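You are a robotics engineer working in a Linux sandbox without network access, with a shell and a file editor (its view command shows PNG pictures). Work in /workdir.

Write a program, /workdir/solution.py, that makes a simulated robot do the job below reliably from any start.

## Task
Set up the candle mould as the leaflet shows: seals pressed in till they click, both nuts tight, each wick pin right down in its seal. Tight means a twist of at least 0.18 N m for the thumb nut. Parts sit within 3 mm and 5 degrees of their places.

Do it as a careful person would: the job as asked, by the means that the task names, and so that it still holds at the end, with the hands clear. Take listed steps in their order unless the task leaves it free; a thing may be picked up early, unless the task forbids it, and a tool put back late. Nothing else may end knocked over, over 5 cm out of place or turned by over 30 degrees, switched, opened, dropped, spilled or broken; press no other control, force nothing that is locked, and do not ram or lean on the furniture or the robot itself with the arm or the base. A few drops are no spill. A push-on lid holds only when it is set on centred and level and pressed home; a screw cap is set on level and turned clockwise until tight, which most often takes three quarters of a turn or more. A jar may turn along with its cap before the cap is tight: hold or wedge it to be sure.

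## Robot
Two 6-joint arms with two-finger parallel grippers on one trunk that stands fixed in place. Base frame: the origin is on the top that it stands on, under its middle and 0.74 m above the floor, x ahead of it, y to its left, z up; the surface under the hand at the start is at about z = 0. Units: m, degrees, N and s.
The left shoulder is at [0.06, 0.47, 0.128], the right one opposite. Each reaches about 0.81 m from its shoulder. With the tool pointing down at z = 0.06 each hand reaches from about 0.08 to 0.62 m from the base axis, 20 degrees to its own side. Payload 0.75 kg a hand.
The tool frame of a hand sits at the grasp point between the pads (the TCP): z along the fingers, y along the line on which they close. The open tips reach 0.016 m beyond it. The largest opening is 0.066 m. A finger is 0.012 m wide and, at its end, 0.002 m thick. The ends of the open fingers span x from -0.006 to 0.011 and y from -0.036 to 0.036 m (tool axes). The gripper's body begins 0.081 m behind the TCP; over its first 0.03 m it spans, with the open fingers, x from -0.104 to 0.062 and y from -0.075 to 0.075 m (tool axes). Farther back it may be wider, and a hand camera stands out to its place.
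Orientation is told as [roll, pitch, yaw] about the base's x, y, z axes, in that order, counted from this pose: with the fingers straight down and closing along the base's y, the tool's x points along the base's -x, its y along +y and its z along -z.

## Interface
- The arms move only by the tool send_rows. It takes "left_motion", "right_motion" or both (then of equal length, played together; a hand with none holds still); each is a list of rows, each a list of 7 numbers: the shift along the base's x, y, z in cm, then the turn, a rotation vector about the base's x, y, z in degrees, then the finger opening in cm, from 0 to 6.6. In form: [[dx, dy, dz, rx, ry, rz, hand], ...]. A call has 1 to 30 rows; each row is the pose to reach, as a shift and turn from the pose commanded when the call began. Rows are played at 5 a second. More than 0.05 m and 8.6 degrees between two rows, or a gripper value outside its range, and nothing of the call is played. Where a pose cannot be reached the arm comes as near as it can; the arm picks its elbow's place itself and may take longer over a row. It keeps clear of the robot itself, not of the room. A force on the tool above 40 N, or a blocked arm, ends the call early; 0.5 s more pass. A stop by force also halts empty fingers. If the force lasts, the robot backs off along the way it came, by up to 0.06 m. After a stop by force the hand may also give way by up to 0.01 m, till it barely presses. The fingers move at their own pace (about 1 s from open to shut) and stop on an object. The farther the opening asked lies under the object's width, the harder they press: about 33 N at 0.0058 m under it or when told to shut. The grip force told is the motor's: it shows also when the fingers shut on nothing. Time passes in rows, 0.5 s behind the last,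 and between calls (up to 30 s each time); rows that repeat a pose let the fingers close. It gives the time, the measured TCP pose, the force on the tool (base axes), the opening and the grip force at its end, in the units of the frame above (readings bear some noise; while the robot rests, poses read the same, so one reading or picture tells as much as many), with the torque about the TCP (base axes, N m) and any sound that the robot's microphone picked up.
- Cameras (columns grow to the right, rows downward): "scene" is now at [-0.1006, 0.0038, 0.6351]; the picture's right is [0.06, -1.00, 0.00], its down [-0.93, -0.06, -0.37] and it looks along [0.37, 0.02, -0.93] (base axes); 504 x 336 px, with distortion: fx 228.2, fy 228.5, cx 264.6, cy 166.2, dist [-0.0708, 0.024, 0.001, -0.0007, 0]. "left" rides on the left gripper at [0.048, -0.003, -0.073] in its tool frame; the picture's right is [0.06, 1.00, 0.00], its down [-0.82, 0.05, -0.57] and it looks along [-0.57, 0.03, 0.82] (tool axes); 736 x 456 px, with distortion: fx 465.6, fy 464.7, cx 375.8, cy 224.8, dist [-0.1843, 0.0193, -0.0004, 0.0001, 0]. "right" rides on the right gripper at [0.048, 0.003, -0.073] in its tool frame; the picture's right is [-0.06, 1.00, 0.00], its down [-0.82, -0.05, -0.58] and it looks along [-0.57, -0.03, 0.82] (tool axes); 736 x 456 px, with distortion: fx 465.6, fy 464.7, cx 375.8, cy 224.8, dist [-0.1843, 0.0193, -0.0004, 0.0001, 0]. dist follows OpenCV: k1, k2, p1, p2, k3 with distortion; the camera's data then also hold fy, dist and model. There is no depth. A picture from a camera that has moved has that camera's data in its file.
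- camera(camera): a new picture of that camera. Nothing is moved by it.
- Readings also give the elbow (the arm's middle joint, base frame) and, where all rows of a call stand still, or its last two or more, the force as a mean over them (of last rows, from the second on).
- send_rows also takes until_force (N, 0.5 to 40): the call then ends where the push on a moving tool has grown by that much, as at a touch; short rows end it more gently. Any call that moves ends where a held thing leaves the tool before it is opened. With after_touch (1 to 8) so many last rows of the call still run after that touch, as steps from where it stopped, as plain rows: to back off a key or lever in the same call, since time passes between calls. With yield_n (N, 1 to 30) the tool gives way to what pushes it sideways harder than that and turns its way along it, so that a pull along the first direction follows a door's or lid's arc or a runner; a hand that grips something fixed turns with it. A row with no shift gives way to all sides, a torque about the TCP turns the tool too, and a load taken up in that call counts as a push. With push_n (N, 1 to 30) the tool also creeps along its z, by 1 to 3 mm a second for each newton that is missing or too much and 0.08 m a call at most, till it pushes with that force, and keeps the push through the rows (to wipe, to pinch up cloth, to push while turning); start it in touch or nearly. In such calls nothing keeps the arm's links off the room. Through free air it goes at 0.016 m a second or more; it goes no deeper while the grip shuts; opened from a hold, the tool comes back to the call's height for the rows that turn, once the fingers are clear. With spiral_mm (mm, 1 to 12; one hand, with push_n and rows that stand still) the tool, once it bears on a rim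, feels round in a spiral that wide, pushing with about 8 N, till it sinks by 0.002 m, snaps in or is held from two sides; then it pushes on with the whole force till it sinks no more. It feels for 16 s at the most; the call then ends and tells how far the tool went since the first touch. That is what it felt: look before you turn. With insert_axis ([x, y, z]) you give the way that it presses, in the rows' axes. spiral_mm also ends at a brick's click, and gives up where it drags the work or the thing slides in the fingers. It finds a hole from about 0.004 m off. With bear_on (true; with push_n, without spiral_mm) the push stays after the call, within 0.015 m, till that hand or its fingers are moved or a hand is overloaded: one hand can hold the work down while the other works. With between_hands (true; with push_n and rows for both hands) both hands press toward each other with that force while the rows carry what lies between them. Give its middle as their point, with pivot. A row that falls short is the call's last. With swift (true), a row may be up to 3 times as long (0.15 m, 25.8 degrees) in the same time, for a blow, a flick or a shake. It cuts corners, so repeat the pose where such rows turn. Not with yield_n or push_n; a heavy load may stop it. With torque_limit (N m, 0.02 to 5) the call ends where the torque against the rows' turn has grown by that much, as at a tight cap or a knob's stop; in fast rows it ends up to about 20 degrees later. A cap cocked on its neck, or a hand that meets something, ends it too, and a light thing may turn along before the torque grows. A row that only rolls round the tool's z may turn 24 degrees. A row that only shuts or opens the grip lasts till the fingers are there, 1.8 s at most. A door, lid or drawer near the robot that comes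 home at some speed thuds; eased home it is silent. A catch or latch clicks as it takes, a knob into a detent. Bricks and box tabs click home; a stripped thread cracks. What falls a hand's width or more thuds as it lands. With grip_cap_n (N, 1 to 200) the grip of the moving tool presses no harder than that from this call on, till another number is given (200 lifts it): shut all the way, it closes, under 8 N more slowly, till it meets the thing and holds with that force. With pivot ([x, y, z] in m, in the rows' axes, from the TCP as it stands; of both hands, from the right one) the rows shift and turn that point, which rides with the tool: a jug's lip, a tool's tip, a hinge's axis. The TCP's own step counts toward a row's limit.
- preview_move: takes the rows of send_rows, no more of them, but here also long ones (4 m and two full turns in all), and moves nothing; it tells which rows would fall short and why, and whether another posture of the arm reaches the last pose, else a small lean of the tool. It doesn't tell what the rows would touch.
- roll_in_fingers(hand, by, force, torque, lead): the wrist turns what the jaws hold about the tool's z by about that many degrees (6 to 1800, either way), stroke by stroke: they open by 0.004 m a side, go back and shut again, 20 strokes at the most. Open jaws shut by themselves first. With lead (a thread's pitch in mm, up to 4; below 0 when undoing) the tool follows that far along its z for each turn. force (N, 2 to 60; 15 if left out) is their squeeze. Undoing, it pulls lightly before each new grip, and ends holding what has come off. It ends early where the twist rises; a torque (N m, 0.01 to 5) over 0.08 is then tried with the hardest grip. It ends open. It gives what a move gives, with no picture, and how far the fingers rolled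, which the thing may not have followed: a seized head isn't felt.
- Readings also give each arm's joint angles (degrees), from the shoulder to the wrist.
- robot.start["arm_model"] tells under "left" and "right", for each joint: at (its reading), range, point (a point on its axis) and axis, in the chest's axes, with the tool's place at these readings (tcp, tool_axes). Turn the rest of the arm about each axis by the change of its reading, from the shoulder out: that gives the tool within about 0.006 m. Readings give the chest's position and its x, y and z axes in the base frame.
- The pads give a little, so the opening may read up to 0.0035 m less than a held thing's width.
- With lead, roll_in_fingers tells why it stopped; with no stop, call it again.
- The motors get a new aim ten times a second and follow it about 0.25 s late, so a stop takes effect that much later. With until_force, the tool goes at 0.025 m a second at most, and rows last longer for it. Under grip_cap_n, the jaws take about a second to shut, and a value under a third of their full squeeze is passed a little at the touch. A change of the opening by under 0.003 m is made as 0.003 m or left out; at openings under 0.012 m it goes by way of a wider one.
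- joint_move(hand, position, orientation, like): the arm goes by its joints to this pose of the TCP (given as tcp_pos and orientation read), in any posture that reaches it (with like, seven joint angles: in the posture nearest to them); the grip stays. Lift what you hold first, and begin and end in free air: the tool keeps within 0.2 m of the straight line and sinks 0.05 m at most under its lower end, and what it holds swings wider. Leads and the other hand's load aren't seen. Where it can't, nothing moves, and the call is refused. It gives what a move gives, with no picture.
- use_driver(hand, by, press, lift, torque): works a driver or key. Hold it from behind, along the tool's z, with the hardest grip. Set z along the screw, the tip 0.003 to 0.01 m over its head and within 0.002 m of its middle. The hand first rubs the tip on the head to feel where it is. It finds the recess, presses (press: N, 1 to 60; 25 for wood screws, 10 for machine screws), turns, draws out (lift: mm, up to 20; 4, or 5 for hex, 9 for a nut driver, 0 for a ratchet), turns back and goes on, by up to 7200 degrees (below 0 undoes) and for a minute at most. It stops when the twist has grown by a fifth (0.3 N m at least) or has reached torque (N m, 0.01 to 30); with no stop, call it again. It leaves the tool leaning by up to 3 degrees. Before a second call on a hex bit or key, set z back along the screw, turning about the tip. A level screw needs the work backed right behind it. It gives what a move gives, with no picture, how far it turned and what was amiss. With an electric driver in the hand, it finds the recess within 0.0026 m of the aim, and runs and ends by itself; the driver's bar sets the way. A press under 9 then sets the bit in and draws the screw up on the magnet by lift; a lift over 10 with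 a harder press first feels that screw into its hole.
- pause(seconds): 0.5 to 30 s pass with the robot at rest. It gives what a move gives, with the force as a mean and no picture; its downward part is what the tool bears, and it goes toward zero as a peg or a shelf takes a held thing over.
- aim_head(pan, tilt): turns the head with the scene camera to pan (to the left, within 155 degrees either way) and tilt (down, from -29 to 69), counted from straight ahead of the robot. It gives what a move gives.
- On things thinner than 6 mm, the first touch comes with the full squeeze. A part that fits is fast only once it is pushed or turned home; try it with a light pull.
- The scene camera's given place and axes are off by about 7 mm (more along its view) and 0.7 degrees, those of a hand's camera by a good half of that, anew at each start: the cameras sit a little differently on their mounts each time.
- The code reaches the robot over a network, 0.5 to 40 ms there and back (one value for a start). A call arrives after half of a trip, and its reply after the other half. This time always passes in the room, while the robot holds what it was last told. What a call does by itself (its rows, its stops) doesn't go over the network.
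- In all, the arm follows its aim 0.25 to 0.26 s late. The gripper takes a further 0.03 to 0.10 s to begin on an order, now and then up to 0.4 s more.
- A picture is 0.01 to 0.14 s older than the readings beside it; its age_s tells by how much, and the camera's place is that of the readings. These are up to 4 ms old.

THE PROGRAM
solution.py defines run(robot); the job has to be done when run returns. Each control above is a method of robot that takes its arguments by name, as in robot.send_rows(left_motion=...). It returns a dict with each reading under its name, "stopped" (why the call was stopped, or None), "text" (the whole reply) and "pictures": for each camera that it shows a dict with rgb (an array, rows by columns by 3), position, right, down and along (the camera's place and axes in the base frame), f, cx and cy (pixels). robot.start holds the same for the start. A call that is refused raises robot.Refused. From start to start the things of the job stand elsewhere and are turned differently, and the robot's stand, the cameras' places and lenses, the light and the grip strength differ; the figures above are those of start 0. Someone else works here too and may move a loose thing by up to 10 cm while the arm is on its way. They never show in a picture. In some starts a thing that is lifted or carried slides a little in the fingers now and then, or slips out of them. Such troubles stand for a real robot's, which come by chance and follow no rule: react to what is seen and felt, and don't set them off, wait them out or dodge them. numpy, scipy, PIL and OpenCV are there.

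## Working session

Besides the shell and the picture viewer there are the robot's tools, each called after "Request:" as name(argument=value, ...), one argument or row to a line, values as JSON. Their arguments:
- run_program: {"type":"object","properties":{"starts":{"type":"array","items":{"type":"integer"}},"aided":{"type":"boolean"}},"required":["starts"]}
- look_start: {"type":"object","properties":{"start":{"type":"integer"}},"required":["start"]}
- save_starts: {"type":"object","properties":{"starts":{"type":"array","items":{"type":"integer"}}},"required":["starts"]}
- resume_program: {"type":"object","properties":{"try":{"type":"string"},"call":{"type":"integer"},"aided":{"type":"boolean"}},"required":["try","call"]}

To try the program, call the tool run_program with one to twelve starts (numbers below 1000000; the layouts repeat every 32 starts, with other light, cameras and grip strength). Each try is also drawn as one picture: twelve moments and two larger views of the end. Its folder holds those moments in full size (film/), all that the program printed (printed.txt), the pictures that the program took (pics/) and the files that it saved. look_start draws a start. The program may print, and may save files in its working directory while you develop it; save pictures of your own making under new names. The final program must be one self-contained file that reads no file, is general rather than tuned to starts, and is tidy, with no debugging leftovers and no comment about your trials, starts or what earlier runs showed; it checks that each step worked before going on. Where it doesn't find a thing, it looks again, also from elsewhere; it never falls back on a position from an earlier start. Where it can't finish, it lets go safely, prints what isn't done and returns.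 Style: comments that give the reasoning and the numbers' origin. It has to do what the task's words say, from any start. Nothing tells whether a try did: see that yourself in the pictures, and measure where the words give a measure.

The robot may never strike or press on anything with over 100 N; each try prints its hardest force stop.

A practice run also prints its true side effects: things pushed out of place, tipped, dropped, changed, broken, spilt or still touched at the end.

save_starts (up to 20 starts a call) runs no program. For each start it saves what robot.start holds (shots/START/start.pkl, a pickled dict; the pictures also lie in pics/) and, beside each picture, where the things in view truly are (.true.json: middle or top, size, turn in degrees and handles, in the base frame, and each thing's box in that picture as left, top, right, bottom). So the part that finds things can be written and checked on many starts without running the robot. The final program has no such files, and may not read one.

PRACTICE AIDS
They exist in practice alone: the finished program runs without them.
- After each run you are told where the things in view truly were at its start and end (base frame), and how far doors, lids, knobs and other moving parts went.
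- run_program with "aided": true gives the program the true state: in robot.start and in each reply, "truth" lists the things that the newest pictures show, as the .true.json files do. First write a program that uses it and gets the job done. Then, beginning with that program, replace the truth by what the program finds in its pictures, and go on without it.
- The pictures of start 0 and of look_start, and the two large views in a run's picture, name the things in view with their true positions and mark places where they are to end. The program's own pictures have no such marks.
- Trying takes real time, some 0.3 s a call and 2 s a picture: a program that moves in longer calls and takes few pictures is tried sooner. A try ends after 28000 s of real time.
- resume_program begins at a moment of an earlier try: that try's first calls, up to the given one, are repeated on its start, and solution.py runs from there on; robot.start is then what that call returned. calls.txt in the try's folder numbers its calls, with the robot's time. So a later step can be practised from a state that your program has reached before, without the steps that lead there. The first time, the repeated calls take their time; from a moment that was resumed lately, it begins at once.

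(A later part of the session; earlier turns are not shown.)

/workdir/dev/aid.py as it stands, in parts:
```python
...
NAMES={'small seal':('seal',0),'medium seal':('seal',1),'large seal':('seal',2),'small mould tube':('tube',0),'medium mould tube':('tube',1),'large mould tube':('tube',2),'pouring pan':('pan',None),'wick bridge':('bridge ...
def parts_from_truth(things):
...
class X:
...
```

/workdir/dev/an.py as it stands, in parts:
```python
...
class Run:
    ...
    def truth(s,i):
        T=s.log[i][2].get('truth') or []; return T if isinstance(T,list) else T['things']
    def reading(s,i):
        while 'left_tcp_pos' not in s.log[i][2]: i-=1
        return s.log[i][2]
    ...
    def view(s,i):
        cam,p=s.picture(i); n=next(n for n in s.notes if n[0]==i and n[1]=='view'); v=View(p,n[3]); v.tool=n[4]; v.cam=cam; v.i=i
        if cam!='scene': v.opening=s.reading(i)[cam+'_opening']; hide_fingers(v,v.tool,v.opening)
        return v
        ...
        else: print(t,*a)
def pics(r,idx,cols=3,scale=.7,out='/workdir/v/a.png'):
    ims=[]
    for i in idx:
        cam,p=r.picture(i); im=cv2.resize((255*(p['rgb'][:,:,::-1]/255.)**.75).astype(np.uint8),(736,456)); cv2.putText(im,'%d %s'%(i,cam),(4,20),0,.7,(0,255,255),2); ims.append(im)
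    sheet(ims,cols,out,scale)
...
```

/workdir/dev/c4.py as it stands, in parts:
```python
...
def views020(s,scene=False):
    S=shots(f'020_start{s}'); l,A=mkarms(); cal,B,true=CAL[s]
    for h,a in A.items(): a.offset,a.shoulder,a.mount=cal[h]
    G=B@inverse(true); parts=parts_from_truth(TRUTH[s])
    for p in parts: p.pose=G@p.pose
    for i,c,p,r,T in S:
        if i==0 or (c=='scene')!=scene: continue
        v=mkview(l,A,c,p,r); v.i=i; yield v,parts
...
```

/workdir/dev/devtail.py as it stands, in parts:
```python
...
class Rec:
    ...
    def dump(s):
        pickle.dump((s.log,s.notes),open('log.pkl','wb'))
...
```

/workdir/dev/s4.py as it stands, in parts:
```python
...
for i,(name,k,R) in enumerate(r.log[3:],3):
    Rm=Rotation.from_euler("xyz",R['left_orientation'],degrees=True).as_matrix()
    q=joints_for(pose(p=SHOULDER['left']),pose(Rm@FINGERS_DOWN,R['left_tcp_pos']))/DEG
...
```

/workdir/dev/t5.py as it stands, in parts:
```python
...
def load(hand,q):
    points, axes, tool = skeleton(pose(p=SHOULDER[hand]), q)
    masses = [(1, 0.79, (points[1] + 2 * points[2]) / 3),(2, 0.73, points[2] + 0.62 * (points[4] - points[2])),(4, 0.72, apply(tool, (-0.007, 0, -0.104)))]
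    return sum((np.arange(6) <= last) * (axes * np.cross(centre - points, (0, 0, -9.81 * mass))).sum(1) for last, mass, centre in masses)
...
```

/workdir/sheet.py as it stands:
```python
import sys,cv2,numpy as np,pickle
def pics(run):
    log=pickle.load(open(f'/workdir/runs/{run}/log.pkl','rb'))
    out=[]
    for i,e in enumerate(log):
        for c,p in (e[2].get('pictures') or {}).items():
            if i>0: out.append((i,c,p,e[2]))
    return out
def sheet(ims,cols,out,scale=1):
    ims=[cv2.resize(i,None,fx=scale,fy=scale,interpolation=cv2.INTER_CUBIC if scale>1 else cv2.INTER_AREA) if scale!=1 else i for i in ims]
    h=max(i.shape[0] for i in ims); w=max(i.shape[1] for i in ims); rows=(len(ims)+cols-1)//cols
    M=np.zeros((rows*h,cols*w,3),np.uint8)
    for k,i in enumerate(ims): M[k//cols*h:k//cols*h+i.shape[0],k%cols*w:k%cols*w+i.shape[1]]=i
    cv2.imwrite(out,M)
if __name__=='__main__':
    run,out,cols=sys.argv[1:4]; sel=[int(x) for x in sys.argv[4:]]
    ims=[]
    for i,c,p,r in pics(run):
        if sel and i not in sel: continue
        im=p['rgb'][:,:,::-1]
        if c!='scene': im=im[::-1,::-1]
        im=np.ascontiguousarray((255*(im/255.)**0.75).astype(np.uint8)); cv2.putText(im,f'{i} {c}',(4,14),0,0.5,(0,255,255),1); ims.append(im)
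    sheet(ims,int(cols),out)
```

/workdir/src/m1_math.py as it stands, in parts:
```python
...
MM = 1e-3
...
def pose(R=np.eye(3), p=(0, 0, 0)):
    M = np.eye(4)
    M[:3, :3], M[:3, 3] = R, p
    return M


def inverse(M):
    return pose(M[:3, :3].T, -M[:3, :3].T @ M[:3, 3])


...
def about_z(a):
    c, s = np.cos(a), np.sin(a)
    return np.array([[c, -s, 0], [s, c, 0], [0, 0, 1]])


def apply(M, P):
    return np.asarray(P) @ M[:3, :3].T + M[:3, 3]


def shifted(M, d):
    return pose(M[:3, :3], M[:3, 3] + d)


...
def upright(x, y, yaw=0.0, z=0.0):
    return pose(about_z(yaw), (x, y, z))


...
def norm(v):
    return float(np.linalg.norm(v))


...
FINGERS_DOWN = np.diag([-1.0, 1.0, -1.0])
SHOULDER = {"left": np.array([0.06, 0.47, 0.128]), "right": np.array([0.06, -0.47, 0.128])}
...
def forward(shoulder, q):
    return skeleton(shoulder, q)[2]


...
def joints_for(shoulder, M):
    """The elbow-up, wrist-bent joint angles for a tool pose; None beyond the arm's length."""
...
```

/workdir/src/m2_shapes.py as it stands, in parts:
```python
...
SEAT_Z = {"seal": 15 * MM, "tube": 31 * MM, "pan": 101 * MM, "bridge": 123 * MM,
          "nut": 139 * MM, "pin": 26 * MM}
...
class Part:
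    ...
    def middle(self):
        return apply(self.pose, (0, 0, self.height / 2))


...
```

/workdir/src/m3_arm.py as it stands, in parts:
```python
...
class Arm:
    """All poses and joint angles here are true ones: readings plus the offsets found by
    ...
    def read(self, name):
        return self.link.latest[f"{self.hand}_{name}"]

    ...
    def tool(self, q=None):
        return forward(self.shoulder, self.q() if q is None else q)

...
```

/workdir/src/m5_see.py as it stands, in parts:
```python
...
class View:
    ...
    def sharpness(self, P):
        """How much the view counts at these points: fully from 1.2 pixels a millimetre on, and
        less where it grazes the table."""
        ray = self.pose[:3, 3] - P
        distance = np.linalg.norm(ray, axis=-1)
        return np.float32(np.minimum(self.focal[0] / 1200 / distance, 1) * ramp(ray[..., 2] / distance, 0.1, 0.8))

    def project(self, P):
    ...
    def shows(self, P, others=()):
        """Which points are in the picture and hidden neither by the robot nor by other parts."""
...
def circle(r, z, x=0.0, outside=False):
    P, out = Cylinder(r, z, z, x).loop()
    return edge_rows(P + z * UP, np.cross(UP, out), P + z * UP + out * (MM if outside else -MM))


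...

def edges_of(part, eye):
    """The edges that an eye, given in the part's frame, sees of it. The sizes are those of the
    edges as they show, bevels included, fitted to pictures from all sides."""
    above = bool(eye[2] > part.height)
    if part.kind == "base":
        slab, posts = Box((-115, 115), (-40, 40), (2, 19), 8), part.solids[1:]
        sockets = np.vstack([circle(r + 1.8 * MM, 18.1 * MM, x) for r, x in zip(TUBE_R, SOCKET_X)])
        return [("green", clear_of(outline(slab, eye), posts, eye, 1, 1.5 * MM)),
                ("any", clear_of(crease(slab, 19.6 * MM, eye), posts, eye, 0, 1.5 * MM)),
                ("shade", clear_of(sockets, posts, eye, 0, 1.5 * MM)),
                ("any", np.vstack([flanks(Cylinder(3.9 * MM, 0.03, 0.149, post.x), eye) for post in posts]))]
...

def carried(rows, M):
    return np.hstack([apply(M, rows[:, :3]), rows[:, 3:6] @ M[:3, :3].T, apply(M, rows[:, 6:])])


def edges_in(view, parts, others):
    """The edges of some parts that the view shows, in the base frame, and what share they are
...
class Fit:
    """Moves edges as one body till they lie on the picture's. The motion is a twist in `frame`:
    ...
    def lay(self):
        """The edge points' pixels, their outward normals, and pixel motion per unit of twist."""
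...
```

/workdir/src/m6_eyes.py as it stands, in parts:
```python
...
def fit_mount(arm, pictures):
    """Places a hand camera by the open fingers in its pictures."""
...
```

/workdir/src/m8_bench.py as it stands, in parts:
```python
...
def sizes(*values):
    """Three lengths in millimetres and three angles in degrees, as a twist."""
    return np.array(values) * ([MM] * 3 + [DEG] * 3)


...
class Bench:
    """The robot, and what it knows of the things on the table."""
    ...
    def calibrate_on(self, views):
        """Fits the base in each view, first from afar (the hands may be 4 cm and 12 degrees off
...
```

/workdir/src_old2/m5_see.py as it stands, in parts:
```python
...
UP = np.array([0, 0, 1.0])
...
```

Request:
run_program(
  starts=[3,12,1,4,7],
  aided=true,
)

```text
start 3: the program ran to its end; ended at 360 s after 100 calls; force stops 0; side effects: mould seal small is still touched; picture: runs/025_start3/film.png
truly, at the start (base frame, m): small mould tube middle [0.186, -0.037, 0.038], turned 42.0 degrees; medium mould tube middle [0.362, 0.322, 0.038], turned -71.0 degrees; large mould tube middle [0.504, 0.338, 0.038], turned -180.0 degrees; pouring pan middle [0.093, -0.201, 0.011], turned -63.0 degrees; wick bridge middle [0.332, -0.279, 0.008], turned -75.0 degrees; wick pin middle [0.436, 0.284, 0.072], turned -90.0 degrees; wick pin middle [0.436, 0.24, 0.072], turned -90.0 degrees; wick pin middle [0.436, 0.194, 0.072], turned -90.0 degrees; small seal middle [0.366, 0.173, 0.014], turned -88.0 degrees; medium seal middle [0.278, 0.397, 0.014], turned 4.0 degrees; large seal middle [0.257, 0.154, 0.014], turned 137.0 degrees; thumb nut middle [0.432, -0.175, 0.008], turned 72.0 degrees; thumb nut middle [0.407,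 -0.365, 0.008], turned -162.0 degrees; mould base middle [0.305, -0.03, 0.076], turned -90.0 degrees; mould leaflet middle [0.604, 0.032, 0.133], turned -89.0 degrees
truly, at the end (base frame, m): small mould tube middle [0.186, -0.037, 0.038], turned 42.0 degrees; medium mould tube middle [0.362, 0.322, 0.038], turned -71.0 degrees; large mould tube middle [0.504, 0.338, 0.038], turned -180.0 degrees; pouring pan middle [0.093, -0.201, 0.011], turned -63.0 degrees; wick bridge middle [0.332, -0.279, 0.008], turned -75.0 degrees; wick pin middle [0.436, 0.284, 0.072], turned -90.0 degrees; wick pin middle [0.436, 0.24, 0.072], turned -90.0 degrees; wick pin middle [0.436, 0.194, 0.072], turned -90.0 degrees; small seal middle [0.289, 0.471, 0.298], turned -88.0 degrees; medium seal middle [0.278, 0.397, 0.014], turned 4.0 degrees; large seal middle [0.257, 0.154, 0.014], turned 137.0 degrees; thumb nut middle [0.432, -0.175, 0.008], turned 72.0 degrees; thumb nut middle [0.407, -0.365, 0.008], turned -162.0 degrees; mould base middle [0.305, -0.03, 0.076], turned -90.0 degrees; mould leaflet middle [0.604, 0.032, 0.133], turned -89.0 degrees
small seal left 30 off [-2.19 -0.22] before (array([-1.9,  1. ,  7.5]), 0, array([305., -30.]), -90.0)
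   after (array([0.1, 1. , 1.5]), 1, array([305., -30.]), -90.0) None 18s [-16.5, 24.3, 13.5] {'stopped': None, "left joints allow a turn about the tool's z of": [290.0, -50.0], 'the left tool went since the first touch': [-0.0002, -0.0015, -0.0029]}
trouble no grip gets the small seal to its seat
trouble no grip gets the small seal to its seat
real 741 cpu 142 calls 101

start 12: the program ran to its end; ended at 231 s after 84 calls; force stops 0; side effects: mould seal small is still touched; picture: runs/025_start12/film.png
truly, at the start (base frame, m): small mould tube middle [0.152, 0.257, 0.038], turned 94.0 degrees; medium mould tube middle [0.219, 0.308, 0.038], turned -25.0 degrees; large mould tube middle [0.539, 0.387, 0.038], turned 29.0 degrees; pouring pan middle [0.424, -0.014, 0.011], turned -81.0 degrees; wick bridge middle [0.386, -0.294, 0.008], turned -97.0 degrees; wick pin middle [0.436, 0.285, 0.072], turned -90.0 degrees; wick pin middle [0.436, 0.24, 0.072], turned -90.0 degrees; wick pin middle [0.436, 0.195, 0.072], turned -90.0 degrees; small seal middle [0.175, 0.171, 0.014], turned 71.0 degrees; medium seal middle [0.443, 0.378, 0.014], turned 157.0 degrees; large seal middle [0.356, 0.164, 0.014], turned -80.0 degrees; thumb nut middle [0.331, -0.224, 0.008], turned -95.0 degrees; thumb nut middle [0.537, -0.264, 0.008], turned -35.0 degrees; mould base middle [0.305, -0.03, 0.076], turned -90.0 degrees; mould leaflet middle [0.597, 0.044, 0.133], turned -86.0 degrees
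truly, at the end (base frame, m): small mould tube middle [0.152, 0.257, 0.038], turned 94.0 degrees; medium mould tube middle [0.219, 0.308, 0.038], turned -25.0 degrees; large mould tube middle [0.539, 0.387, 0.038], turned 29.0 degrees; pouring pan middle [0.424, -0.014, 0.011], turned -81.0 degrees; wick bridge middle [0.386, -0.294, 0.008], turned -97.0 degrees; small seal middle [0.302, -0.468, 0.304], turned -45.0 degrees; medium seal middle [0.443, 0.378, 0.014], turned 157.0 degrees; large seal middle [0.356, 0.164, 0.014], turned -80.0 degrees; thumb nut middle [0.331, -0.224, 0.008], turned -95.0 degrees; thumb nut middle [0.537, -0.264, 0.008], turned -35.0 degrees; mould base middle [0.305, -0.03, 0.076], turned -90.0 degrees; grooved post middle [0.255, -0.561, 0.055], turned 90.0 degrees; amber pane middle [0.385, -0.56, 0.044], turned 0.0 degrees; grooved post middle [0.255, -0.607, 0.055], turned 90.0 degrees; amber pane middle [0.385, -0.608, 0.044], turned 0.0 degrees; grooved post middle [0.255, -0.653, 0.055], turned 90.0 degrees
small seal right 40 off [ 1.32 -1.76] before (array([-0.9, -1. ,  8.5]), 4, array([305., -30.]), -90.0)
   after (array([2.1, 0. , 2.5]), 9, array([305., -30.]), -90.0) None 18s [9.6, 16.5, 9.5] {'stopped': None, "right joints allow a turn about the tool's z of": [260.0, -90.0], 'the right tool went since the first touch': [-0.0007, -0.0083, -0.0047]}
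trouble no grip gets the small seal to its seat
trouble no grip gets the small seal to its seat
real 458 cpu 65 calls 85

start 1: the program ran to its end; ended at 235 s after 78 calls; force stops 0; side effects: mould seal small is still touched; picture: runs/025_start1/film.png
truly, at the start (base frame, m): small mould tube middle [0.199, -0.081, 0.038], turned -69.0 degrees; medium mould tube middle [0.421, 0.368, 0.038], turned 117.0 degrees; large mould tube middle [0.246, 0.378, 0.038], turned 168.0 degrees; pouring pan middle [0.094, -0.236, 0.011], turned 21.0 degrees; wick bridge middle [0.3, -0.361, 0.008], turned -104.0 degrees; wick pin middle [0.436, 0.285, 0.072], turned -90.0 degrees; wick pin middle [0.436, 0.24, 0.072], turned -90.0 degrees; wick pin middle [0.436, 0.195, 0.072], turned -90.0 degrees; small seal middle [0.151, 0.151, 0.014], turned 31.0 degrees; medium seal middle [0.256, 0.213, 0.014], turned -136.0 degrees; large seal middle [0.465, 0.077, 0.014], turned 20.0 degrees; thumb nut middle [0.415, -0.085, 0.008], turned 163.0 degrees; thumb nut middle [0.498, -0.328, 0.008], turned 39.0 degrees; mould base middle [0.305, -0.03, 0.076], turned -90.0 degrees; mould leaflet middle [0.619, -0.033, 0.133], turned -91.0 degrees; grooved post middle [0.255, -0.561, 0.055], turned 90.0 degrees
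truly, at the end (base frame, m): small mould tube middle [0.199, -0.081, 0.038], turned -69.0 degrees; medium mould tube middle [0.421, 0.368, 0.038], turned 117.0 degrees; large mould tube middle [0.246, 0.378, 0.038], turned 168.0 degrees; pouring pan middle [0.094, -0.236, 0.011], turned 21.0 degrees; wick bridge middle [0.3, -0.361, 0.008], turned -104.0 degrees; wick pin middle [0.436, 0.285, 0.072], turned -90.0 degrees; wick pin middle [0.436, 0.24, 0.072], turned -90.0 degrees; wick pin middle [0.436, 0.195, 0.072], turned -90.0 degrees; small seal middle [0.301, 0.468, 0.302], turned 104.0 degrees; medium seal middle [0.256, 0.213, 0.014], turned -136.0 degrees; large seal middle [0.465, 0.077, 0.014], turned 20.0 degrees; thumb nut middle [0.415, -0.085, 0.008], turned 163.0 degrees; mould base middle [0.305, -0.03, 0.076], turned -90.0 degrees; mould leaflet middle [0.619, -0.033, 0.133], turned -91.0 degrees
small seal left -20 off [1.99 0.94] before (array([2.1, 0. , 4.5]), 1, array([305., -30.]), -90.0)
   after (array([1.1, 0. , 1.5]), 1, array([305., -30.]), -90.0) None 17s [-9.6, 22.1, 13.9] {'stopped': None, "left joints allow a turn about the tool's z of": [110.0, -230.0], 'the left tool went since the first touch': [-0.0004, 0.0012, -0.004]}
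trouble no grip gets the small seal to its seat
trouble no grip gets the small seal to its seat
real 498 cpu 66 calls 79

start 4: the program ran to its end; ended at 318 s after 87 calls; force stops 0; side effects: none; picture: runs/025_start4/film.png
truly, at the start (base frame, m): small mould tube middle [0.504, 0.279, 0.038], turned -111.0 degrees; medium mould tube middle [0.265, 0.148, 0.038], turned 65.0 degrees; large mould tube middle [0.317, 0.404, 0.038], turned -49.0 degrees; pouring pan middle [0.262, -0.337, 0.011], turned -86.0 degrees; wick bridge middle [0.345, -0.31, 0.008], turned -90.0 degrees; wick pin middle [0.436, 0.284, 0.072], turned -90.0 degrees; wick pin middle [0.436, 0.24, 0.072], turned -90.0 degrees; wick pin middle [0.436, 0.194, 0.072], turned -90.0 degrees; small seal middle [0.251, 0.233, 0.014], turned 141.0 degrees; medium seal middle [0.064, 0.255, 0.014], turned 152.0 degrees; large seal middle [0.189, 0.057, 0.014], turned -119.0 degrees; thumb nut middle [0.283, -0.186, 0.008], turned 28.0 degrees; thumb nut middle [0.394, -0.404, 0.008], turned 20.0 degrees; mould base middle [0.305, -0.03, 0.076], turned -90.0 degrees; mould leaflet middle [0.525, -0.053, 0.133], turned -88.0 degrees
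truly, at the end (base frame, m): small mould tube middle [0.504, 0.279, 0.038], turned -111.0 degrees; medium mould tube middle [0.265, 0.148, 0.038], turned 65.0 degrees; large mould tube middle [0.317, 0.404, 0.038], turned -49.0 degrees; pouring pan middle [0.262, -0.337, 0.011], turned -86.0 degrees; wick bridge middle [0.345, -0.31, 0.008], turned -90.0 degrees; wick pin middle [0.436, 0.284, 0.072], turned -90.0 degrees; wick pin middle [0.436, 0.24, 0.072], turned -90.0 degrees; wick pin middle [0.436, 0.194, 0.072], turned -90.0 degrees; small seal middle [0.251, 0.233, 0.014], turned 141.0 degrees; medium seal middle [0.064, 0.255, 0.014], turned 152.0 degrees; large seal middle [0.189, 0.057, 0.014], turned -119.0 degrees; thumb nut middle [0.283, -0.186, 0.008], turned 28.0 degrees; thumb nut middle [0.394, -0.404, 0.008], turned 20.0 degrees; grooved post middle [0.255, -0.561, 0.055], turned 90.0 degrees; amber pane middle [0.385, -0.56, 0.044], turned 0.0 degrees; grooved post middle [0.255, -0.607, 0.055], turned 90.0 degrees
Traceback (most recent call last):
  File "solution.py", line 2076, in run
    try: main(rec)
         ~~~~^^^^^
  File "solution.py", line 2082, in main
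    job = Job(robot); job.survey()
                      ~~~~~~~~~~^^
  File "solution.py", line 1544, in survey
    self.find(self.kit, views + [view], self.area)
    ~~~~~~~~~^^^^^^^^^^^^^^^^^^^^^^^^^^^^^^^^^^^^^
  File "solution.py", line 1578, in find
    raise Trouble(f"not found: {', '.join(missing)}")
<run_path>.Trouble: not found: large tube
real 668 cpu 146 calls 88

start 7: the program ran to its end; ended at 293 s after 82 calls; force stops 0; side effects: none; picture: runs/025_start7/film.png
truly, at the start (base frame, m): small mould tube middle [0.506, 0.466, 0.038], turned 69.0 degrees; medium mould tube middle [0.429, 0.025, 0.038], turned 149.0 degrees; large mould tube middle [0.507, 0.36, 0.038], turned -22.0 degrees; pouring pan middle [0.234, -0.18, 0.011], turned 105.0 degrees; wick bridge middle [0.336, -0.195, 0.008], turned -94.0 degrees; wick pin middle [0.436, 0.384, 0.072], turned -90.0 degrees; wick pin middle [0.436, 0.34, 0.072], turned -90.0 degrees; wick pin middle [0.436, 0.294, 0.072], turned -90.0 degrees; small seal middle [0.341, 0.337, 0.014], turned 38.0 degrees; medium seal middle [0.282, 0.416, 0.014], turned -59.0 degrees; large seal middle [0.169, 0.082, 0.014], turned 7.0 degrees; thumb nut middle [0.442, -0.035, 0.008], turned -1.0 degrees; thumb nut middle [0.4, -0.102, 0.008], turned -12.0 degrees; grooved post middle [0.255, -0.461, 0.055], turned 90.0 degrees; grooved post middle [0.255, -0.507, 0.055], turned 90.0 degrees; grooved post middle [0.255, -0.553, 0.055], turned 90.0 degrees
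truly, at the end (base frame, m): small mould tube middle [0.506, 0.466, 0.038], turned 69.0 degrees; medium mould tube middle [0.429, 0.025, 0.038], turned 149.0 degrees; large mould tube middle [0.507, 0.36, 0.038], turned -22.0 degrees; pouring pan middle [0.234, -0.18, 0.011], turned 105.0 degrees; wick bridge middle [0.336, -0.195, 0.008], turned -94.0 degrees; wick pin middle [0.436, 0.384, 0.072], turned -90.0 degrees; wick pin middle [0.436, 0.34, 0.072], turned -90.0 degrees; wick pin middle [0.436, 0.294, 0.072], turned -90.0 degrees; medium seal middle [0.282, 0.416, 0.014], turned -59.0 degrees; large seal middle [0.169, 0.082, 0.014], turned 7.0 degrees; thumb nut middle [0.442, -0.035, 0.008], turned -1.0 degrees; thumb nut middle [0.4, -0.102, 0.008], turned -12.0 degrees; grooved post middle [0.255, -0.461, 0.055], turned 90.0 degrees; grooved post middle [0.255, -0.507, 0.055], turned 90.0 degrees; grooved post middle [0.255, -0.553, 0.055], turned 90.0 degrees; amber pane middle [0.385, -0.46, 0.044], turned 0.0 degrees
Traceback (most recent call last):
  File "solution.py", line 2076, in run
    try: main(rec)
         ~~~~^^^^^
  File "solution.py", line 2082, in main
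    job = Job(robot); job.survey()
                      ~~~~~~~~~~^^
  File "solution.py", line 1544, in survey
    self.find(self.kit, views + [view], self.area)
    ~~~~~~~~~^^^^^^^^^^^^^^^^^^^^^^^^^^^^^^^^^^^^^
  File "solution.py", line 1578, in find
    raise Trouble(f"not found: {', '.join(missing)}")
<run_path>.Trouble: not found: small tube
real 630 cpu 115 calls 83
```

```bash
cd /workdir/dev && cat lib.py | head -30; python3 an.py 025_start4 | cut -c1-260; python3 an.py 025_start7 | cut -c1-260; for s in 3 12 1; do python3 an.py 025_start$s 0 999 find | cut -c1-200; done
```

```text
import glob,sys,json,pickle
sys.path.insert(0,'/workdir')
for f in sorted(glob.glob('/workdir/src/m*.py')): exec(compile(open(f).read(),f,'exec'))
np.set_printoptions(linewidth=200,suppress=True,precision=2)
from sheet import sheet
43 102s calibration l0.7/0.78 l0.3/0.88 l0.4/0.83 l0.5/0.81 l0.3/0.84 r0.2/0.85 r0.6/0.88 r0.5/0.83 r0.5/0.84 r0.5/0.86 [[-0.0, -0.1, 0.4, 1.8, 1.5, -1.6], [1.6, -0.2, -0.2, -5.2, -0.1, -2.6]]
45 110s find missing ['medium seal', 'small tube', 'large tube', 'pan', 'bridge', 'nut', 'pin', 'pin', 'pin'] hints [[0.26, -0.34, 0.01], [0.26, -0.34, 0.01], [0.26, -0.39, 0.01], [0.26, -0.39, 0.01], [0.35, -0.31, 0.01], [0.34, -0.31, 0.01], [0.35, -0.35, 0.0
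47 135s find missing ['medium seal', 'small tube', 'large tube', 'pin', 'pin', 'pin'] hints [[0.06, 0.26, 0.01], [0.43, 0.28, 0.07], [0.43, 0.24, 0.07], [0.43, 0.19, 0.07], [0.44, 0.24, 0.07], [0.4, -0.21, 0.07], [0.39, 0.23, 0.07], [0.21, -0.2, 0.07], [0.11, 
50 162s find missing ['small tube', 'large tube', 'pin', 'pin', 'pin'] hints [[0.43, 0.28, 0.07], [0.43, 0.24, 0.07], [0.43, 0.19, 0.07], [-0.02, -0.38, 0.07], [0.44, 0.24, 0.07], [0.4, -0.21, 0.07], [0.39, 0.23, 0.07], [0.21, -0.2, 0.07], [0.11, -0.41, 0.07],
52 173s find missing ['large tube'] hints [[0.24, 0.5, 0.04]]
54 182s find missing ['large tube'] hints []
58 198s find missing ['large tube'] hints []
63 215s find missing ['large tube'] hints []
67 230s find missing ['large tube'] hints []
69 240s find missing ['large tube'] hints []
71 249s find missing ['large tube'] hints []
75 266s find missing ['large tube'] hints []
78 278s find missing ['large tube'] hints []
82 294s find missing ['large tube'] hints []
84 304s find missing ['large tube'] hints []
87 318s find missing ['large tube'] hints []
43 107s calibration l0.4/0.86 l0.4/0.89 l0.4/0.89 l0.1/0.89 l0.2/0.87 r0.4/0.76 r1.0/0.89 r0.4/0.82 r0.6/0.91 r0.6/0.78 [[-0.1, 0.4, -0.1, 1.7, 0.7, 2.9], [0.1, -0.2, -0.4, 1.0, -0.9, 3.0]]
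45 116s find missing ['small seal', 'medium seal', 'small tube', 'large tube', 'pin', 'pin', 'pin'] hints [[0.28, 0.42, 0.01], [0.34, 0.34, 0.01], [0.28, 0.42, 0.01], [0.34, 0.33, 0.01], [0.43, 0.34, 0.07], [0.43, 0.39, 0.07], [0.45, 0.32, 0.07], [0.43, 0.3, 0
47 144s find missing ['small tube', 'large tube', 'pin', 'pin', 'pin'] hints [[0.43, 0.39, 0.07], [0.43, 0.34, 0.07], [0.45, 0.32, 0.07], [0.43, 0.3, 0.07], [0.5, 0.18, 0.07], [0.21, -0.46, 0.07], [0.38, 0.3, 0.07], [0.18, -0.08, 0.07], [0.22, -0.22, 0.07], [0
49 153s find missing ['small tube'] hints [[0.5, -0.09, 0.04]]
53 168s find missing ['small tube'] hints [[-0.01, -0.4, 0.04]]
57 183s find missing ['small tube'] hints []
59 191s find missing ['small tube'] hints []
61 198s find missing ['small tube'] hints [[-0.02, 0.41, 0.04]]
61 198s find missing ['small tube'] hints [[-0.02, 0.41, 0.04]]
65 217s find missing ['small tube'] hints [[-0.02, 0.41, 0.04]]
68 230s find missing ['small tube'] hints []
70 241s find missing ['small tube'] hints []
74 255s find missing ['small tube'] hints []
76 265s find missing ['small tube'] hints []
79 280s find missing ['small tube'] hints []
82 293s find missing ['small tube'] hints []
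43 104s calibration l0.3/0.84 l0.4/0.88 l0.3/0.87 l0.3/0.89 l0.6/0.87 r0.2/0.86 r0.7/0.89 r1.1/0.87 r0.4/0.89 r0.3/0.87 [[0.2, 0.2, -0.3, 0.2, 0.1, -4.1], [0.3, -0.2, -0.5, -2.3, -0.1, 1.2]]
== 76 285s plan small seal cost 0.8 True left 30 [0.31 0.03 0.01]
79 301s measure small seal flip 0 sup 0.92 n 68 moved (-2.1 -0.2 1.5|0.0 -0.0 0.0) err [-2.5  0.2  1. ] tilt 0.0/0
81 305s settle 0 (0.3 -0.3 0.4|-0.2 -0.0 -0.1)
82 306s grip small seal short 4.4 F 33
85 317s grasp sup 0.70 n 54 (-2.1 -0.1 1.4|0.0 0.3 -0.0) err [-1.1 -1.5  1. ] tilt 0.2/0
85 317s grasp sup 0.72 n 53 (-2.2 -0.0 1.4|0.1 1.1 -0.1) err [-1.1 -1.5  1. ] tilt 1.0/0
85 317s local sup 0.64 n 47 (-0.2 -0.2 0.0|0.0 0.0 -0.4)
90 326s settle 4 (-0.0 0.8 -0.5|-0.1 -0.1 0.2)
98 356s mould (-0.5 -0.5 -0.1|-0.0 0.0 0.0) sup 0.81 n 234
43 101s calibration l0.2/0.89 l0.7/0.89 l0.7/0.90 l0.5/0.81 l0.3/0.87 r0.6/0.85 r0.8/0.88 r0.9/0.91 r0.6/0.90 r0.5/0.84 [[-0.6, 0.1, 0.1, 0.8, 0.3, 1.6], [0.6, 0.1, -0.1, -3.6, 2.5, 1.2]]
== 56 154s plan small seal cost 1.0 True right 40 [0.3  0.02 0.01]
60 170s measure small seal flip 0 sup 0.75 n 71 moved (0.3 -0.7 1.4|0.0 0.0 -0.0) err [-0.2 -0.6  0.8] tilt 0.0/0
66 181s settle 4 (1.0 1.4 3.6|0.9 -0.2 -0.2)
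67 182s grip small seal short -0.6 F 33
70 189s grasp sup 0.51 n 59 (-0.4 1.7 -0.1|-0.2 -1.0 0.2) err [ 0.4 -1.6  0.7] tilt 0.9/1
70 189s grasp sup 0.66 n 58 (-0.3 1.7 0.6|-0.5 -4.1 0.4) err [ 0.1 -0.8  0.2] tilt 4.0/1
70 189s local sup 0.83 n 71 (-0.3 0.9 -0.3|-0.0 0.0 -0.0)
75 197s settle 4 (-0.8 -0.7 -1.6|0.1 -0.2 0.2)
82 227s mould (0.5 -0.2 0.1|-0.0 0.1 0.1) sup 0.83 n 307
42 102s calibration l0.6/0.87 l0.6/0.90 l0.7/0.92 l0.6/0.88 l0.5/0.74 r0.2/0.86 r0.7/0.89 r0.6/0.85 r0.3/0.91 r0.8/0.85 [[-0.0, 0.1, -0.2, 1.5, -0.3, 0.5], [0.4, 0.0, 0.2, -0.8, -2.7, -0.2]]
== 53 162s plan small seal cost 0.8 True left -20 [0.31 0.03 0.01]
56 176s measure small seal flip 0 sup 0.81 n 64 moved (0.3 -0.2 1.6|0.0 0.0 0.0) err [ 0.  -0.4  1.1] tilt 0.0/0
61 184s settle 3 (0.5 -0.4 1.3|-0.4 -0.3 0.3)
62 186s grip small seal short 5.2 F 34
66 195s grasp sup 0.87 n 50 (-0.7 -0.4 -1.4|-1.0 0.5 0.6) err [-0.3 -0.2  2.6] tilt 0.8/0
66 195s grasp sup 0.92 n 48 (-0.8 -0.3 -1.5|0.7 1.3 -0.7) err [-0.3 -0.1  2.7] tilt 1.5/0
66 195s local sup 0.90 n 59 (-0.3 -0.0 -0.1|0.0 -0.0 0.1)
68 199s settle 1 (0.1 0.3 0.6|-0.2 -0.3 -0.1)
76 231s mould (-0.3 -0.4 -0.0|-0.0 0.0 -0.1) sup 0.77 n 234
```

```bash
cd /workdir/dev && python3 - <<'E'
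from an import *
for name,size,xy in (('025_start4',2,(.317,.404)),('025_start7',0,(.506,.466))):
    r=Run(name)
    for n in r.notes:
        if n[1]=='offer' and n[2]=='tube' and norm(n[6][:2,3]-xy)<.03 and n[0] in(45,47,49,50,52,54,58,82,87): print(n[0],n[3],'%.2f %.2f'%n[4:6],n[6][:2,3]*1000,n[7])
    L=[]
    for n in r.notes:
        if n[1]=='view':
            v=r.view(n[0])
            if v.shows(np.array([[*xy,.075]])).any(): L.append(n[0]); print('seen in',n[0],v.cam,v.project(np.array([*xy,.075])),v.sharpness(np.array([*xy,.075])))
    f=[n for n in r.notes if n[1]=='find'][-1]; print([(a,(p[:2,3]*1000).round().tolist()) for a,p in f[4] if 'tube' in a or 'pin' in a])
    pics(r,L[-6:],3,.6,'/workdir/v/%s.png'%name[-1])
E
```

```text
45 2 0.70 0.23 [313.15 402.11] True
45 0 0.57 0.23 [304.52 398.47] True
45 1 0.37 0.23 [315.96 396.23] True
47 2 0.70 0.23 [313.15 402.11] True
47 0 0.57 0.23 [304.52 398.47] True
50 2 0.70 0.23 [313.15 402.11] True
50 0 0.57 0.23 [304.52 398.47] True
52 2 0.47 1.16 [313.08 402.44] True
52 0 0.28 1.17 [318.98 394.93] True
54 2 0.47 1.16 [313.08 402.44] True
58 2 0.47 1.16 [313.08 402.44] True
82 2 0.47 1.16 [313.08 402.44] True
87 2 0.46 2.16 [312.92 402.95] True
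seen in 8 scene [120.16 152.16] 0.22844532
seen in 10 scene [120.16 152.16] 0.22844532
seen in 45 scene [120.16 152.16] 0.22844532
seen in 52 left [482.42 339.95] 1.0
seen in 87 left [403.17 315.66] 1.0
[('small tube', [500.0, 280.0]), ('medium tube', [264.0, 147.0]), ('pin', [433.0, 285.0]), ('pin', [434.0, 196.0]), ('pin', [434.0, 241.0])]
47 0 0.51 1.10 [501.68 469.39] True
49 0 0.50 2.01 [502.35 469.72] True
82 0 0.52 3.84 [503.52 471.45] True
seen in 7 scene [126.77 106.05] 0.15421842
seen in 9 scene [126.76 106.09] 0.15421842
seen in 45 scene [126.76 106.09] 0.15421842
seen in 47 left [681.93  61.26] 0.97873896
seen in 49 left [412.07  26.31] 0.9922722
seen in 65 left [297.35 270.39] 1.0
seen in 76 left [314.41  30.44] 1.0
[('medium tube', [431.0, 29.0]), ('large tube', [505.0, 365.0]), ('pin', [436.0, 298.0]), ('pin', [435.0, 388.0]), ('pin', [435.0, 343.0])]
```

```bash
cd /workdir/dev && python3 - <<'E'
from an import *
ims=[]
for name,size,xy,idx in (('025_start4',2,(.313,.4025),(52,87)),('025_start7',0,(.502,.4695),(47,49,65,76))):
    r=Run(name)
    for i in idx:
        v=r.view(i); p=Part('tube',size,upright(*xy)); e,share=edges_in(v,[p],[])
        f=Fit(v,e,pose(p=p.middle()),sizes(5,5,0.01,.01,.01,.01),sizes(5,5,0,0,0,0))
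        print(i,share,f.support,f.supports,f.x[:2]/MM,np.median(f.left),norm(p.middle()-v.pose[:3,3]))
        u=v.project(apply(p.pose,(0,0,.06))).astype(int); im=np.pad(v.rgb[:,:,::-1],((80,80),(80,80),(0,0)))[u[1]:u[1]+160,u[0]:u[0]+160]; im=cv2.resize(im,None,fx=3,fy=3,interpolation=cv2.INTER_CUBIC)
        for q,s in list(zip(f.lay()[0],f.snug))[::3]: cv2.circle(im,tuple(np.int32((q-u+80+.5)*3).tolist()),1,(0,255,0) if s>.5 else (0,0,255),-1)
        ims.append(im)
sheet(ims,3,'/workdir/v/a.png',.9)
E
```

```text
52 0.9999999999800001 0.4180813766387332 [np.float64(0.4180813766387332)] [0.78 2.61] 0.7721029554803777 0.41546730274004096
87 0.9999999999800001 0.4598797427120626 [np.float64(0.4598797427120626)] [-0.17  1.84] 1.016943209095185 0.36842454830205007
47 0.9999999999705883 0.48893844119179103 [np.float64(0.48893844119179103)] [0.8  1.31] 1.046305427689691 0.41365327578387834
49 0.9999999999705883 0.48014903655883207 [np.float64(0.48014903655883207)] [1.42 0.99] 0.9904477232401561 0.4253577528416365
65 0.9999999999705883 0.4819385909548269 [np.float64(0.4819385909548269)] [0.94 2.24] 0.872995822687195 0.3648798408990956
76 0.9999999999705883 0.48082605973671116 [np.float64(0.48082605973671116)] [1.02 1.04] 0.9667744298283485 0.3742346091265657
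```

View /workdir/v/a.png

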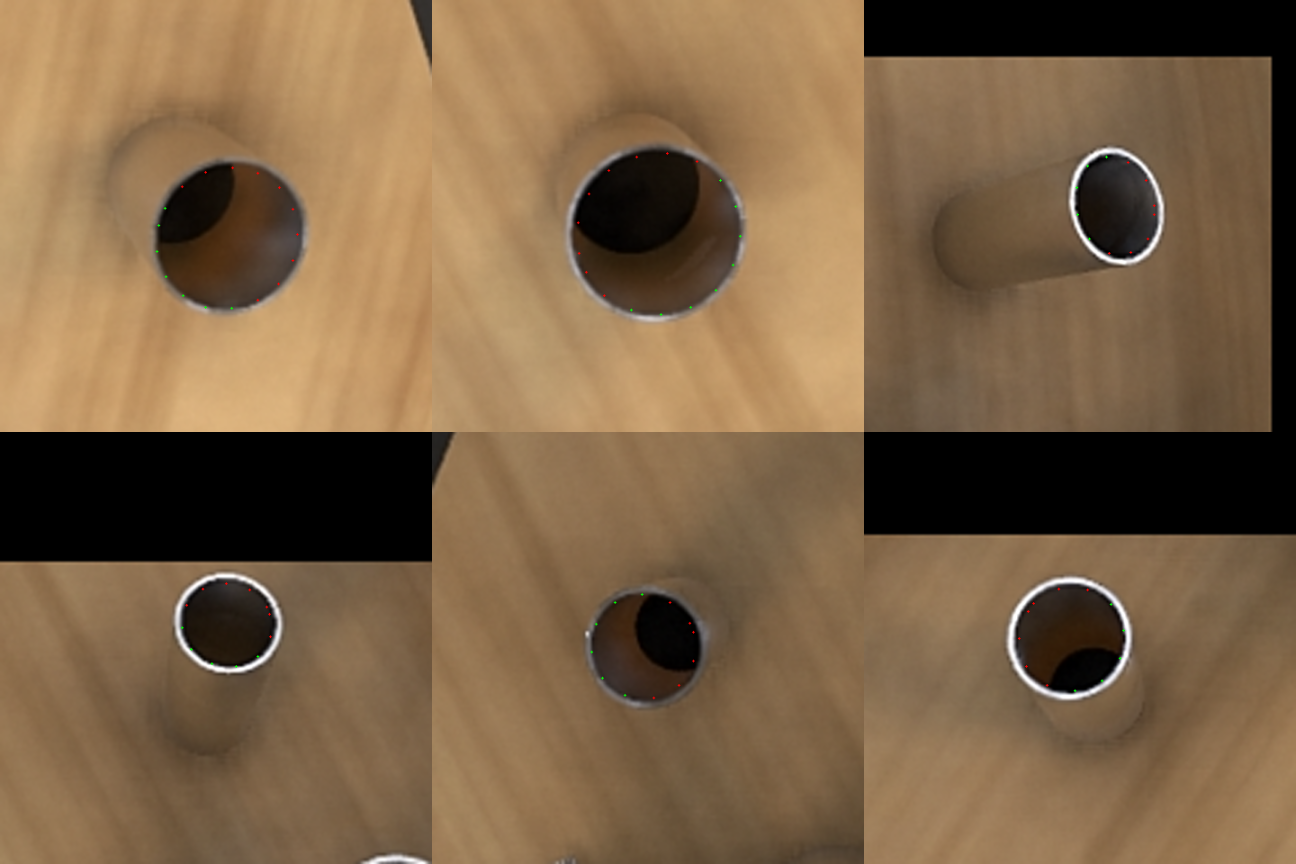

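```bash
cd /workdir/dev && cat r2.py c4.py | cut -c1-260
```

```text
from off import *
CAL={}
for s in (0,1,4,7,8,12,14,20,25,30):
    S,l,A,parts,base,true,sights,mis=offline_calibrate(f'020_start{s}',s)
    CAL[s]=({h:(a.offset,a.shoulder,a.mount) for h,a in A.items()},base.pose,true)
    print(s,mis.round(1),[ (untwist(inverse(a.nominal)@a.shoulder)/sizes(1,1,1,1,1,1)).round(1) for a in A.values()],(gap(true,base.pose)/sizes(1,1,1,1,1,1)).round(1))
pickle.dump(CAL,open('cal020.pkl','wb'))
X=np.array([[np.r_[o/DEG,untwist(inverse(pose(p=SHOULDER[h]))@s)/sizes(1,1,1,1,1,1),untwist(inverse(MOUNT[h])@m)/sizes(1,1,1,1,1,1)] for h,(o,s,m) in c[0].items()] for c in CAL.values()])
print(X.mean(0)); print(X.std(0))
from off import *
from t4 import dimfit
CAL=pickle.load(open('/workdir/dev/cal020.pkl','rb'))
def views020(s,scene=False):
    S=shots(f'020_start{s}'); l,A=mkarms(); cal,B,true=CAL[s]
    for h,a in A.items(): a.offset,a.shoulder,a.mount=cal[h]
    G=B@inverse(true); parts=parts_from_truth(TRUTH[s])
    for p in parts: p.pose=G@p.pose
    for i,c,p,r,T in S:
        if i==0 or (c=='scene')!=scene: continue
        v=mkview(l,A,c,p,r); v.i=i; yield v,parts
def crop(v,f,part,half,text='',scale=4):
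    c=np.int32(v.project(part.middle() if part.kind not in('tube','pin') else apply(part.pose,(0,0,part.height-.01)))); im=cv2.copyMakeBorder(draw(v,[f],scale,False),*[half*scale]*4,0); x,y=np.clip(c,0,v.size-1)*scale
    im=im[y:y+2*half*scale,x:x+2*half*scale].copy(); cv2.putText(im,text,(2,14),0,.5,(0,255,255),1); return im
if __name__=='__main__':
    kind=sys.argv[1]; keys=sys.argv[2].split(','); items=[]; ims=[]
    for s in CAL:
        for v,parts in views020(s):
            used=False
            for p in parts:
                if p.kind!=kind: continue
                rest=[o for o in parts if o is not p]
                if v.shows(apply(p.pose,p.corners),rest).mean()<.9 or norm(p.middle()-v.pose[:3,3])>(.34 if p.round else .45): continue
                q=Part(p.kind,p.size,p.pose); sig=[5*MM,5*MM,.5*MM,.001,.001,.03 if not p.round else 1e-4]
                f=Fit(v,edges_in(v,[q],rest)[0],q.pose,sig,(6*MM,6*MM,0,0,0,0 if p.round else 2*DEG)); q.pose=f.motion@q.pose
                if len(ims)<48 and (len(items)%2==0): ims.append(crop(v,f,q,50 if p.round else 160,'%d/%d '%(s,v.i)+' '.join('%.2f'%x for x in f.supports)+' d%.1f'%norm(f.x[:2]/MM),2 if p.round else 1))
                v.others=(); 
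                if f.support>.3 and len(items)<70: items.append((v,q,sig))
    print(len(items))
    sheet(ims,8 if ims[0].shape[0]<300 else 6,'/workdir/v/a.png')
    for k in range(4): dimfit(items,keys)
```

```bash
cd /workdir/dev && cat > ds.py <<'E'
from an import *
import re,os
class FakeLink:
    def note(s,*a): pass
def q_read_of(R,h):
    return joints_for(pose(p=SHOULDER[h]),pose(Rotation.from_euler('xyz',R[h+'_orientation'],degrees=True).as_matrix()@FINGERS_DOWN,R[h+'_tcp_pos']))
def recal(r):
    """calibration of a run with the present base model -> {hand:(offset,shoulder,mount)}, base pose"""
    f=r.dir+'/recal.pkl'; cal=[n for n in r.notes if n[1]=='calibration'][-1]
    if int(r.dir.split('/')[-1][:3])>=25: return dict(zip(SHOULDER,cal[3])),cal[4]
    if os.path.exists(f): return pickle.load(open(f,'rb'))
    b=Bench.__new__(Bench); b.arms=[Arm(FakeLink(),h) for h in SHOULDER]; b.base=Part('base',None,cal[4]); A={a.hand:a for a in b.arms}
    for a,(o,s,m) in zip(b.arms,cal[3]):
        a.offset,a.shoulder=o,s
        I=[i for i,c in r.files if c==a.hand][:2]
        fit_mount(a,[({**r.log[i][2]['pictures'][a.hand],'rgb':cv2.imread(r.files[i,a.hand])[:,:,::-1].copy()},r.reading(i)[a.hand+'_opening']) for i in I]); a.mount=m
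    V=[]
    for n in r.notes:
        if n[1]=='view' and n[2]!='scene' and n[0]<=cal[0]:
            v=r.view(n[0]); v.arm=A[n[2]]; v.q_read=q_read_of(r.reading(n[0]),n[2]); v.pose=v.arm.tool(v.q_read+v.arm.offset)@v.arm.mount; V.append(v)
    b.calibrate_on(V); out={h:(a.offset,a.shoulder,a.mount) for h,a in A.items()},b.base.pose
    pickle.dump(out,open(f,'wb')); return out
def views_of(name,scene=False):
    r=Run(name); cal,B=recal(r); G=None
    for i in range(len(r.log)):
        b=[p for p in parts_from_truth(r.truth(i)) if p.kind=='base']
        if b: G=B@inverse(b[0].pose); break
    for n in r.notes:
        if n[1]!='view' or n[2]=='scene': continue
        i=n[0]; v=r.view(i); o,s,m=cal[n[2]]; v.tool=forward(s,q_read_of(r.reading(i),n[2])+o); v.pose=v.tool@m; v.run=name
        T=[t for t in r.truth(i) if t['name'] in NAMES]; P=parts_from_truth(T)[:len(T)]
        for p,t in zip(P,T):
            p.tilt=t['tilt']; p.pose[2,3]=t['centre'][2]-p.height/2 if p.pose[2,3]>.006 else p.pose[2,3]
            p.pose=G@p.pose; p.held=norm(apply(p.pose,(0,0,p.height-.01))-v.tool[:3,3])<.03 and v.opening<.06 and p.pose[2,3]>.02 and p.kind!='base'
            if not p.held and p.kind!='base' and abs(p.pose[2,3]-SEAT_Z[p.kind])<2*MM: p.placed=True; p.pose[2,3]=SEAT_Z[p.kind]
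        yield v,P
def shape_fit(items,subs,iters=4):
    """items: (view, part, others, sigma). subs: {name:(text in edges_of, value in it)}"""
    src=open('/workdir/src/m5_see.py').read(); src=src[src.index('def edges_of'):src.index('def carried')]
    D={}
    for k,(text,val) in subs.items():
        assert text in src,text
        src=src.replace(text,text.replace(val,'D["%s"]'%k,1)); D[k]=float(val)
    g=dict(globals()); g['D']=D; exec(src,g); E=g['edges_of']; keys=list(D)
    for it in range(iters):
        H=np.zeros((len(keys),)*2); gr=np.zeros(len(keys)); sups=[]; X=[]
        for item in items:
            v,p,rest,sig=item; eye=apply(inverse(p.pose),v.pose[:3,3]); at=p.pose@np.diag([1,p.squash,1,1])
            e=E(p,eye); sel=[v.shows(apply(at,r[:,:3]),rest) for c,r in e]
            ed=[(c,carried(r[m],at)) for (c,r),m in zip(e,sel) if m.any()]
            fr=pose(p=apply(p.pose,p.height*UP))
            f=Fit(v,ed,fr,sig+1e-6,np.minimum(sig,3*MM)*(1,1,1,0,0,0)*(it==0),(4,3,2,2))
            if f.count<8: continue
            uv,n,J=f.lay(); J=(J*n[:,:,None]).sum(1); M=f.motion@at
            res=((f.found-uv)*n).sum(1); K=[]
            try:
                for k in keys:
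                    D[k]+=1e-5; e2=E(p,eye); D[k]-=1e-5
                    K.append(((v.project(apply(M,np.vstack([r[m] for (c,r),m in zip(e2,sel) if m.any()])[:,:3]))-uv)*n).sum(1)/1e-5)
            except IndexError: continue
            K=np.array(K).T; w=f.w*min(1,v.sharpness(p.middle())**2); A=np.c_[J,K]; HH=A.T@(A*w[:,None]); gg=A.T@(w*res); HH[:6,:6]+=np.diag((sig+1e-6)**-2); gg[:6]-=f.x/(sig+1e-6)**2
            S=np.linalg.solve(HH[:6,:6],np.c_[HH[:6,6:],gg[:6]]); H+=HH[6:,6:]-HH[6:,:6]@S[:,:-1]; gr+=gg[6:]-HH[6:,:6]@S[:,-1]
            sups.append(f.support); X.append(f.x/sizes(1,1,1,1,1,1))
            p.pose=shifted(p.pose,f.x[:3]*(1,1,0))
        Hi=np.linalg.inv(H+np.eye(len(keys))*.05); d=Hi@gr
        for k,x in zip(keys,d): D[k]+=x
        print(' '.join('%s %.2f'%(k,D[k]) for k in keys),'| sup %.2f p10 %.2f'%(np.mean(sups),np.percentile(sups,10)),'dz %.2f'%np.mean(X,0)[2],len(sups))
    print('sd',np.sqrt(np.diag(Hi)))
def collect(runs,kind,lo,hi,held=False,most=60,placed=None):
    items=[]
    for name in runs:
        if name.startswith('020'):
            import c4; src=c4.views020(int(name[9:]))
        else: src=views_of(name)
        k=0
        for v,P in src:
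            for p in P:
                if p.kind!=kind or p.held!=held or getattr(p,'tilt',0)>3 or not lo<norm(p.middle()-v.pose[:3,3])<hi or k>=most/len(runs) or placed not in(None,p.placed): continue
                rest=[o for o in P if o is not p]; best=None
                for flip in (0,) if p.round else (0,np.pi):
                    q=copy.copy(p); q.pose=p.pose@pose(about_z(flip)); e,share=edges_in(v,[q],rest)
                    if share<(.35 if held or hi<.2 else .7): continue
                    t=0 if p.round else 2
                    f=Fit(v,e,pose(p=q.middle()),sizes(5,5,1e-3,1e-3,1e-3,t+1e-3),sizes(6,6,0,0,0,t)); q.pose=f.motion@q.pose
                    if best is None or f.support>best[0]: best=f.support,q
                if best and best[0]>.3:
                    items.append((v,best[1],rest,sizes(4,4,.5,0,0,0 if p.round else 2))); k+=1
    print(kind,len(items),'items'); return items
E
cat > r3.py <<'E'
from ds import *
R20=['020_start%d'%s for s in (0,1,8,14,20,25,30)]; RN=['021_start3','021_start12']+['025_start%d'%s for s in(1,3,4,7,12)]
k=sys.argv[1]
if k=='tube':
    for lo,hi,runs in((.3,.5,RN),(.2,.3,RN),(0.05,.2,RN)):
        shape_fit(collect(runs,'tube',lo,hi,placed=False),{'ri':('part.r - 2 * MM - glare','2'),'gl':('glare = 5 * MM','5')} if lo>.1 else {'ri':('part.r - 2 * MM - glare','2'),'ro':('circle(part.r, part.height))]','part.r')}.__class__({'ri':('part.r - 2 * MM - glare','2')}))
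if k=='seal':
    S={'fr':('part.r + 0.8 * MM','0.8'),'fz':('0, 15.5 * MM), C','15.5'),'pr':('part.r - 2.7 * MM','2.7'),'pz':('24.5 * MM','24.5'),'hr':('circle(1.65 * MM','1.65'),'hz':('18.15 * MM','18.15')}
    for lo,hi in((.2,.4),(0.05,.2)): shape_fit(collect(RN,'seal',lo,hi,placed=False),S)
E
python3 r3.py tube & python3 r3.py seal > /tmp/seal.txt; wait; cat /tmp/seal.txt
```

```text
tube 46 items
ri 1.94 gl 1.32 | sup 0.65 p10 0.48 dz 0.18 46
ri 1.95 gl 0.54 | sup 0.92 p10 0.86 dz 0.07 46
ri 1.95 gl 0.48 | sup 0.93 p10 0.88 dz 0.02 46
ri 1.95 gl 0.46 | sup 0.93 p10 0.88 dz 0.01 46
sd [0.07 0.66]
tube 8 items
ri 1.63 gl 4.99 | sup 0.59 p10 0.31 dz 0.21 8
ri 1.56 gl 5.56 | sup 0.77 p10 0.31 dz 0.05 8
ri 1.54 gl 5.92 | sup 0.77 p10 0.30 dz -0.01 8
ri 1.53 gl 6.20 | sup 0.77 p10 0.31 dz -0.01 8
sd [0.2 3.6]
tube 3 items
ri 1.65 | sup 0.76 p10 0.73 dz -0.17 3
ri 1.55 | sup 0.92 p10 0.88 dz -0.33 3
ri 1.52 | sup 0.94 p10 0.89 dz -0.51 3
ri 1.52 | sup 0.94 p10 0.90 dz -0.57 3
sd [0.04]
seal 50 items
fr 0.85 fz 15.62 pr 2.56 pz 24.45 hr 1.61 hz 18.24 | sup 0.95 p10 0.86 dz 0.10 50
fr 0.86 fz 15.60 pr 2.54 pz 24.42 hr 1.61 hz 18.24 | sup 0.96 p10 0.86 dz 0.01 50
fr 0.86 fz 15.60 pr 2.54 pz 24.42 hr 1.61 hz 18.24 | sup 0.96 p10 0.86 dz 0.00 50
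fr 0.86 fz 15.59 pr 2.54 pz 24.42 hr 1.61 hz 18.24 | sup 0.96 p10 0.86 dz 0.00 50
sd [0.03 0.21 0.13 0.23 0.03 0.12]
seal 11 items
fr 1.00 fz 15.33 pr 2.52 pz 24.75 hr 1.75 hz 18.23 | sup 0.84 p10 0.71 dz 0.83 11
fr 1.01 fz 15.31 pr 2.51 pz 24.82 hr 1.77 hz 18.25 | sup 0.88 p10 0.75 dz 0.10 11
fr 1.02 fz 15.29 pr 2.53 pz 24.87 hr 1.77 hz 18.25 | sup 0.89 p10 0.77 dz 0.03 11
fr 1.02 fz 15.27 pr 2.53 pz 24.88 hr 1.78 hz 18.26 | sup 0.89 p10 0.77 dz 0.02 11
sd [0.04 0.2  0.09 0.16 0.04 0.13]
```

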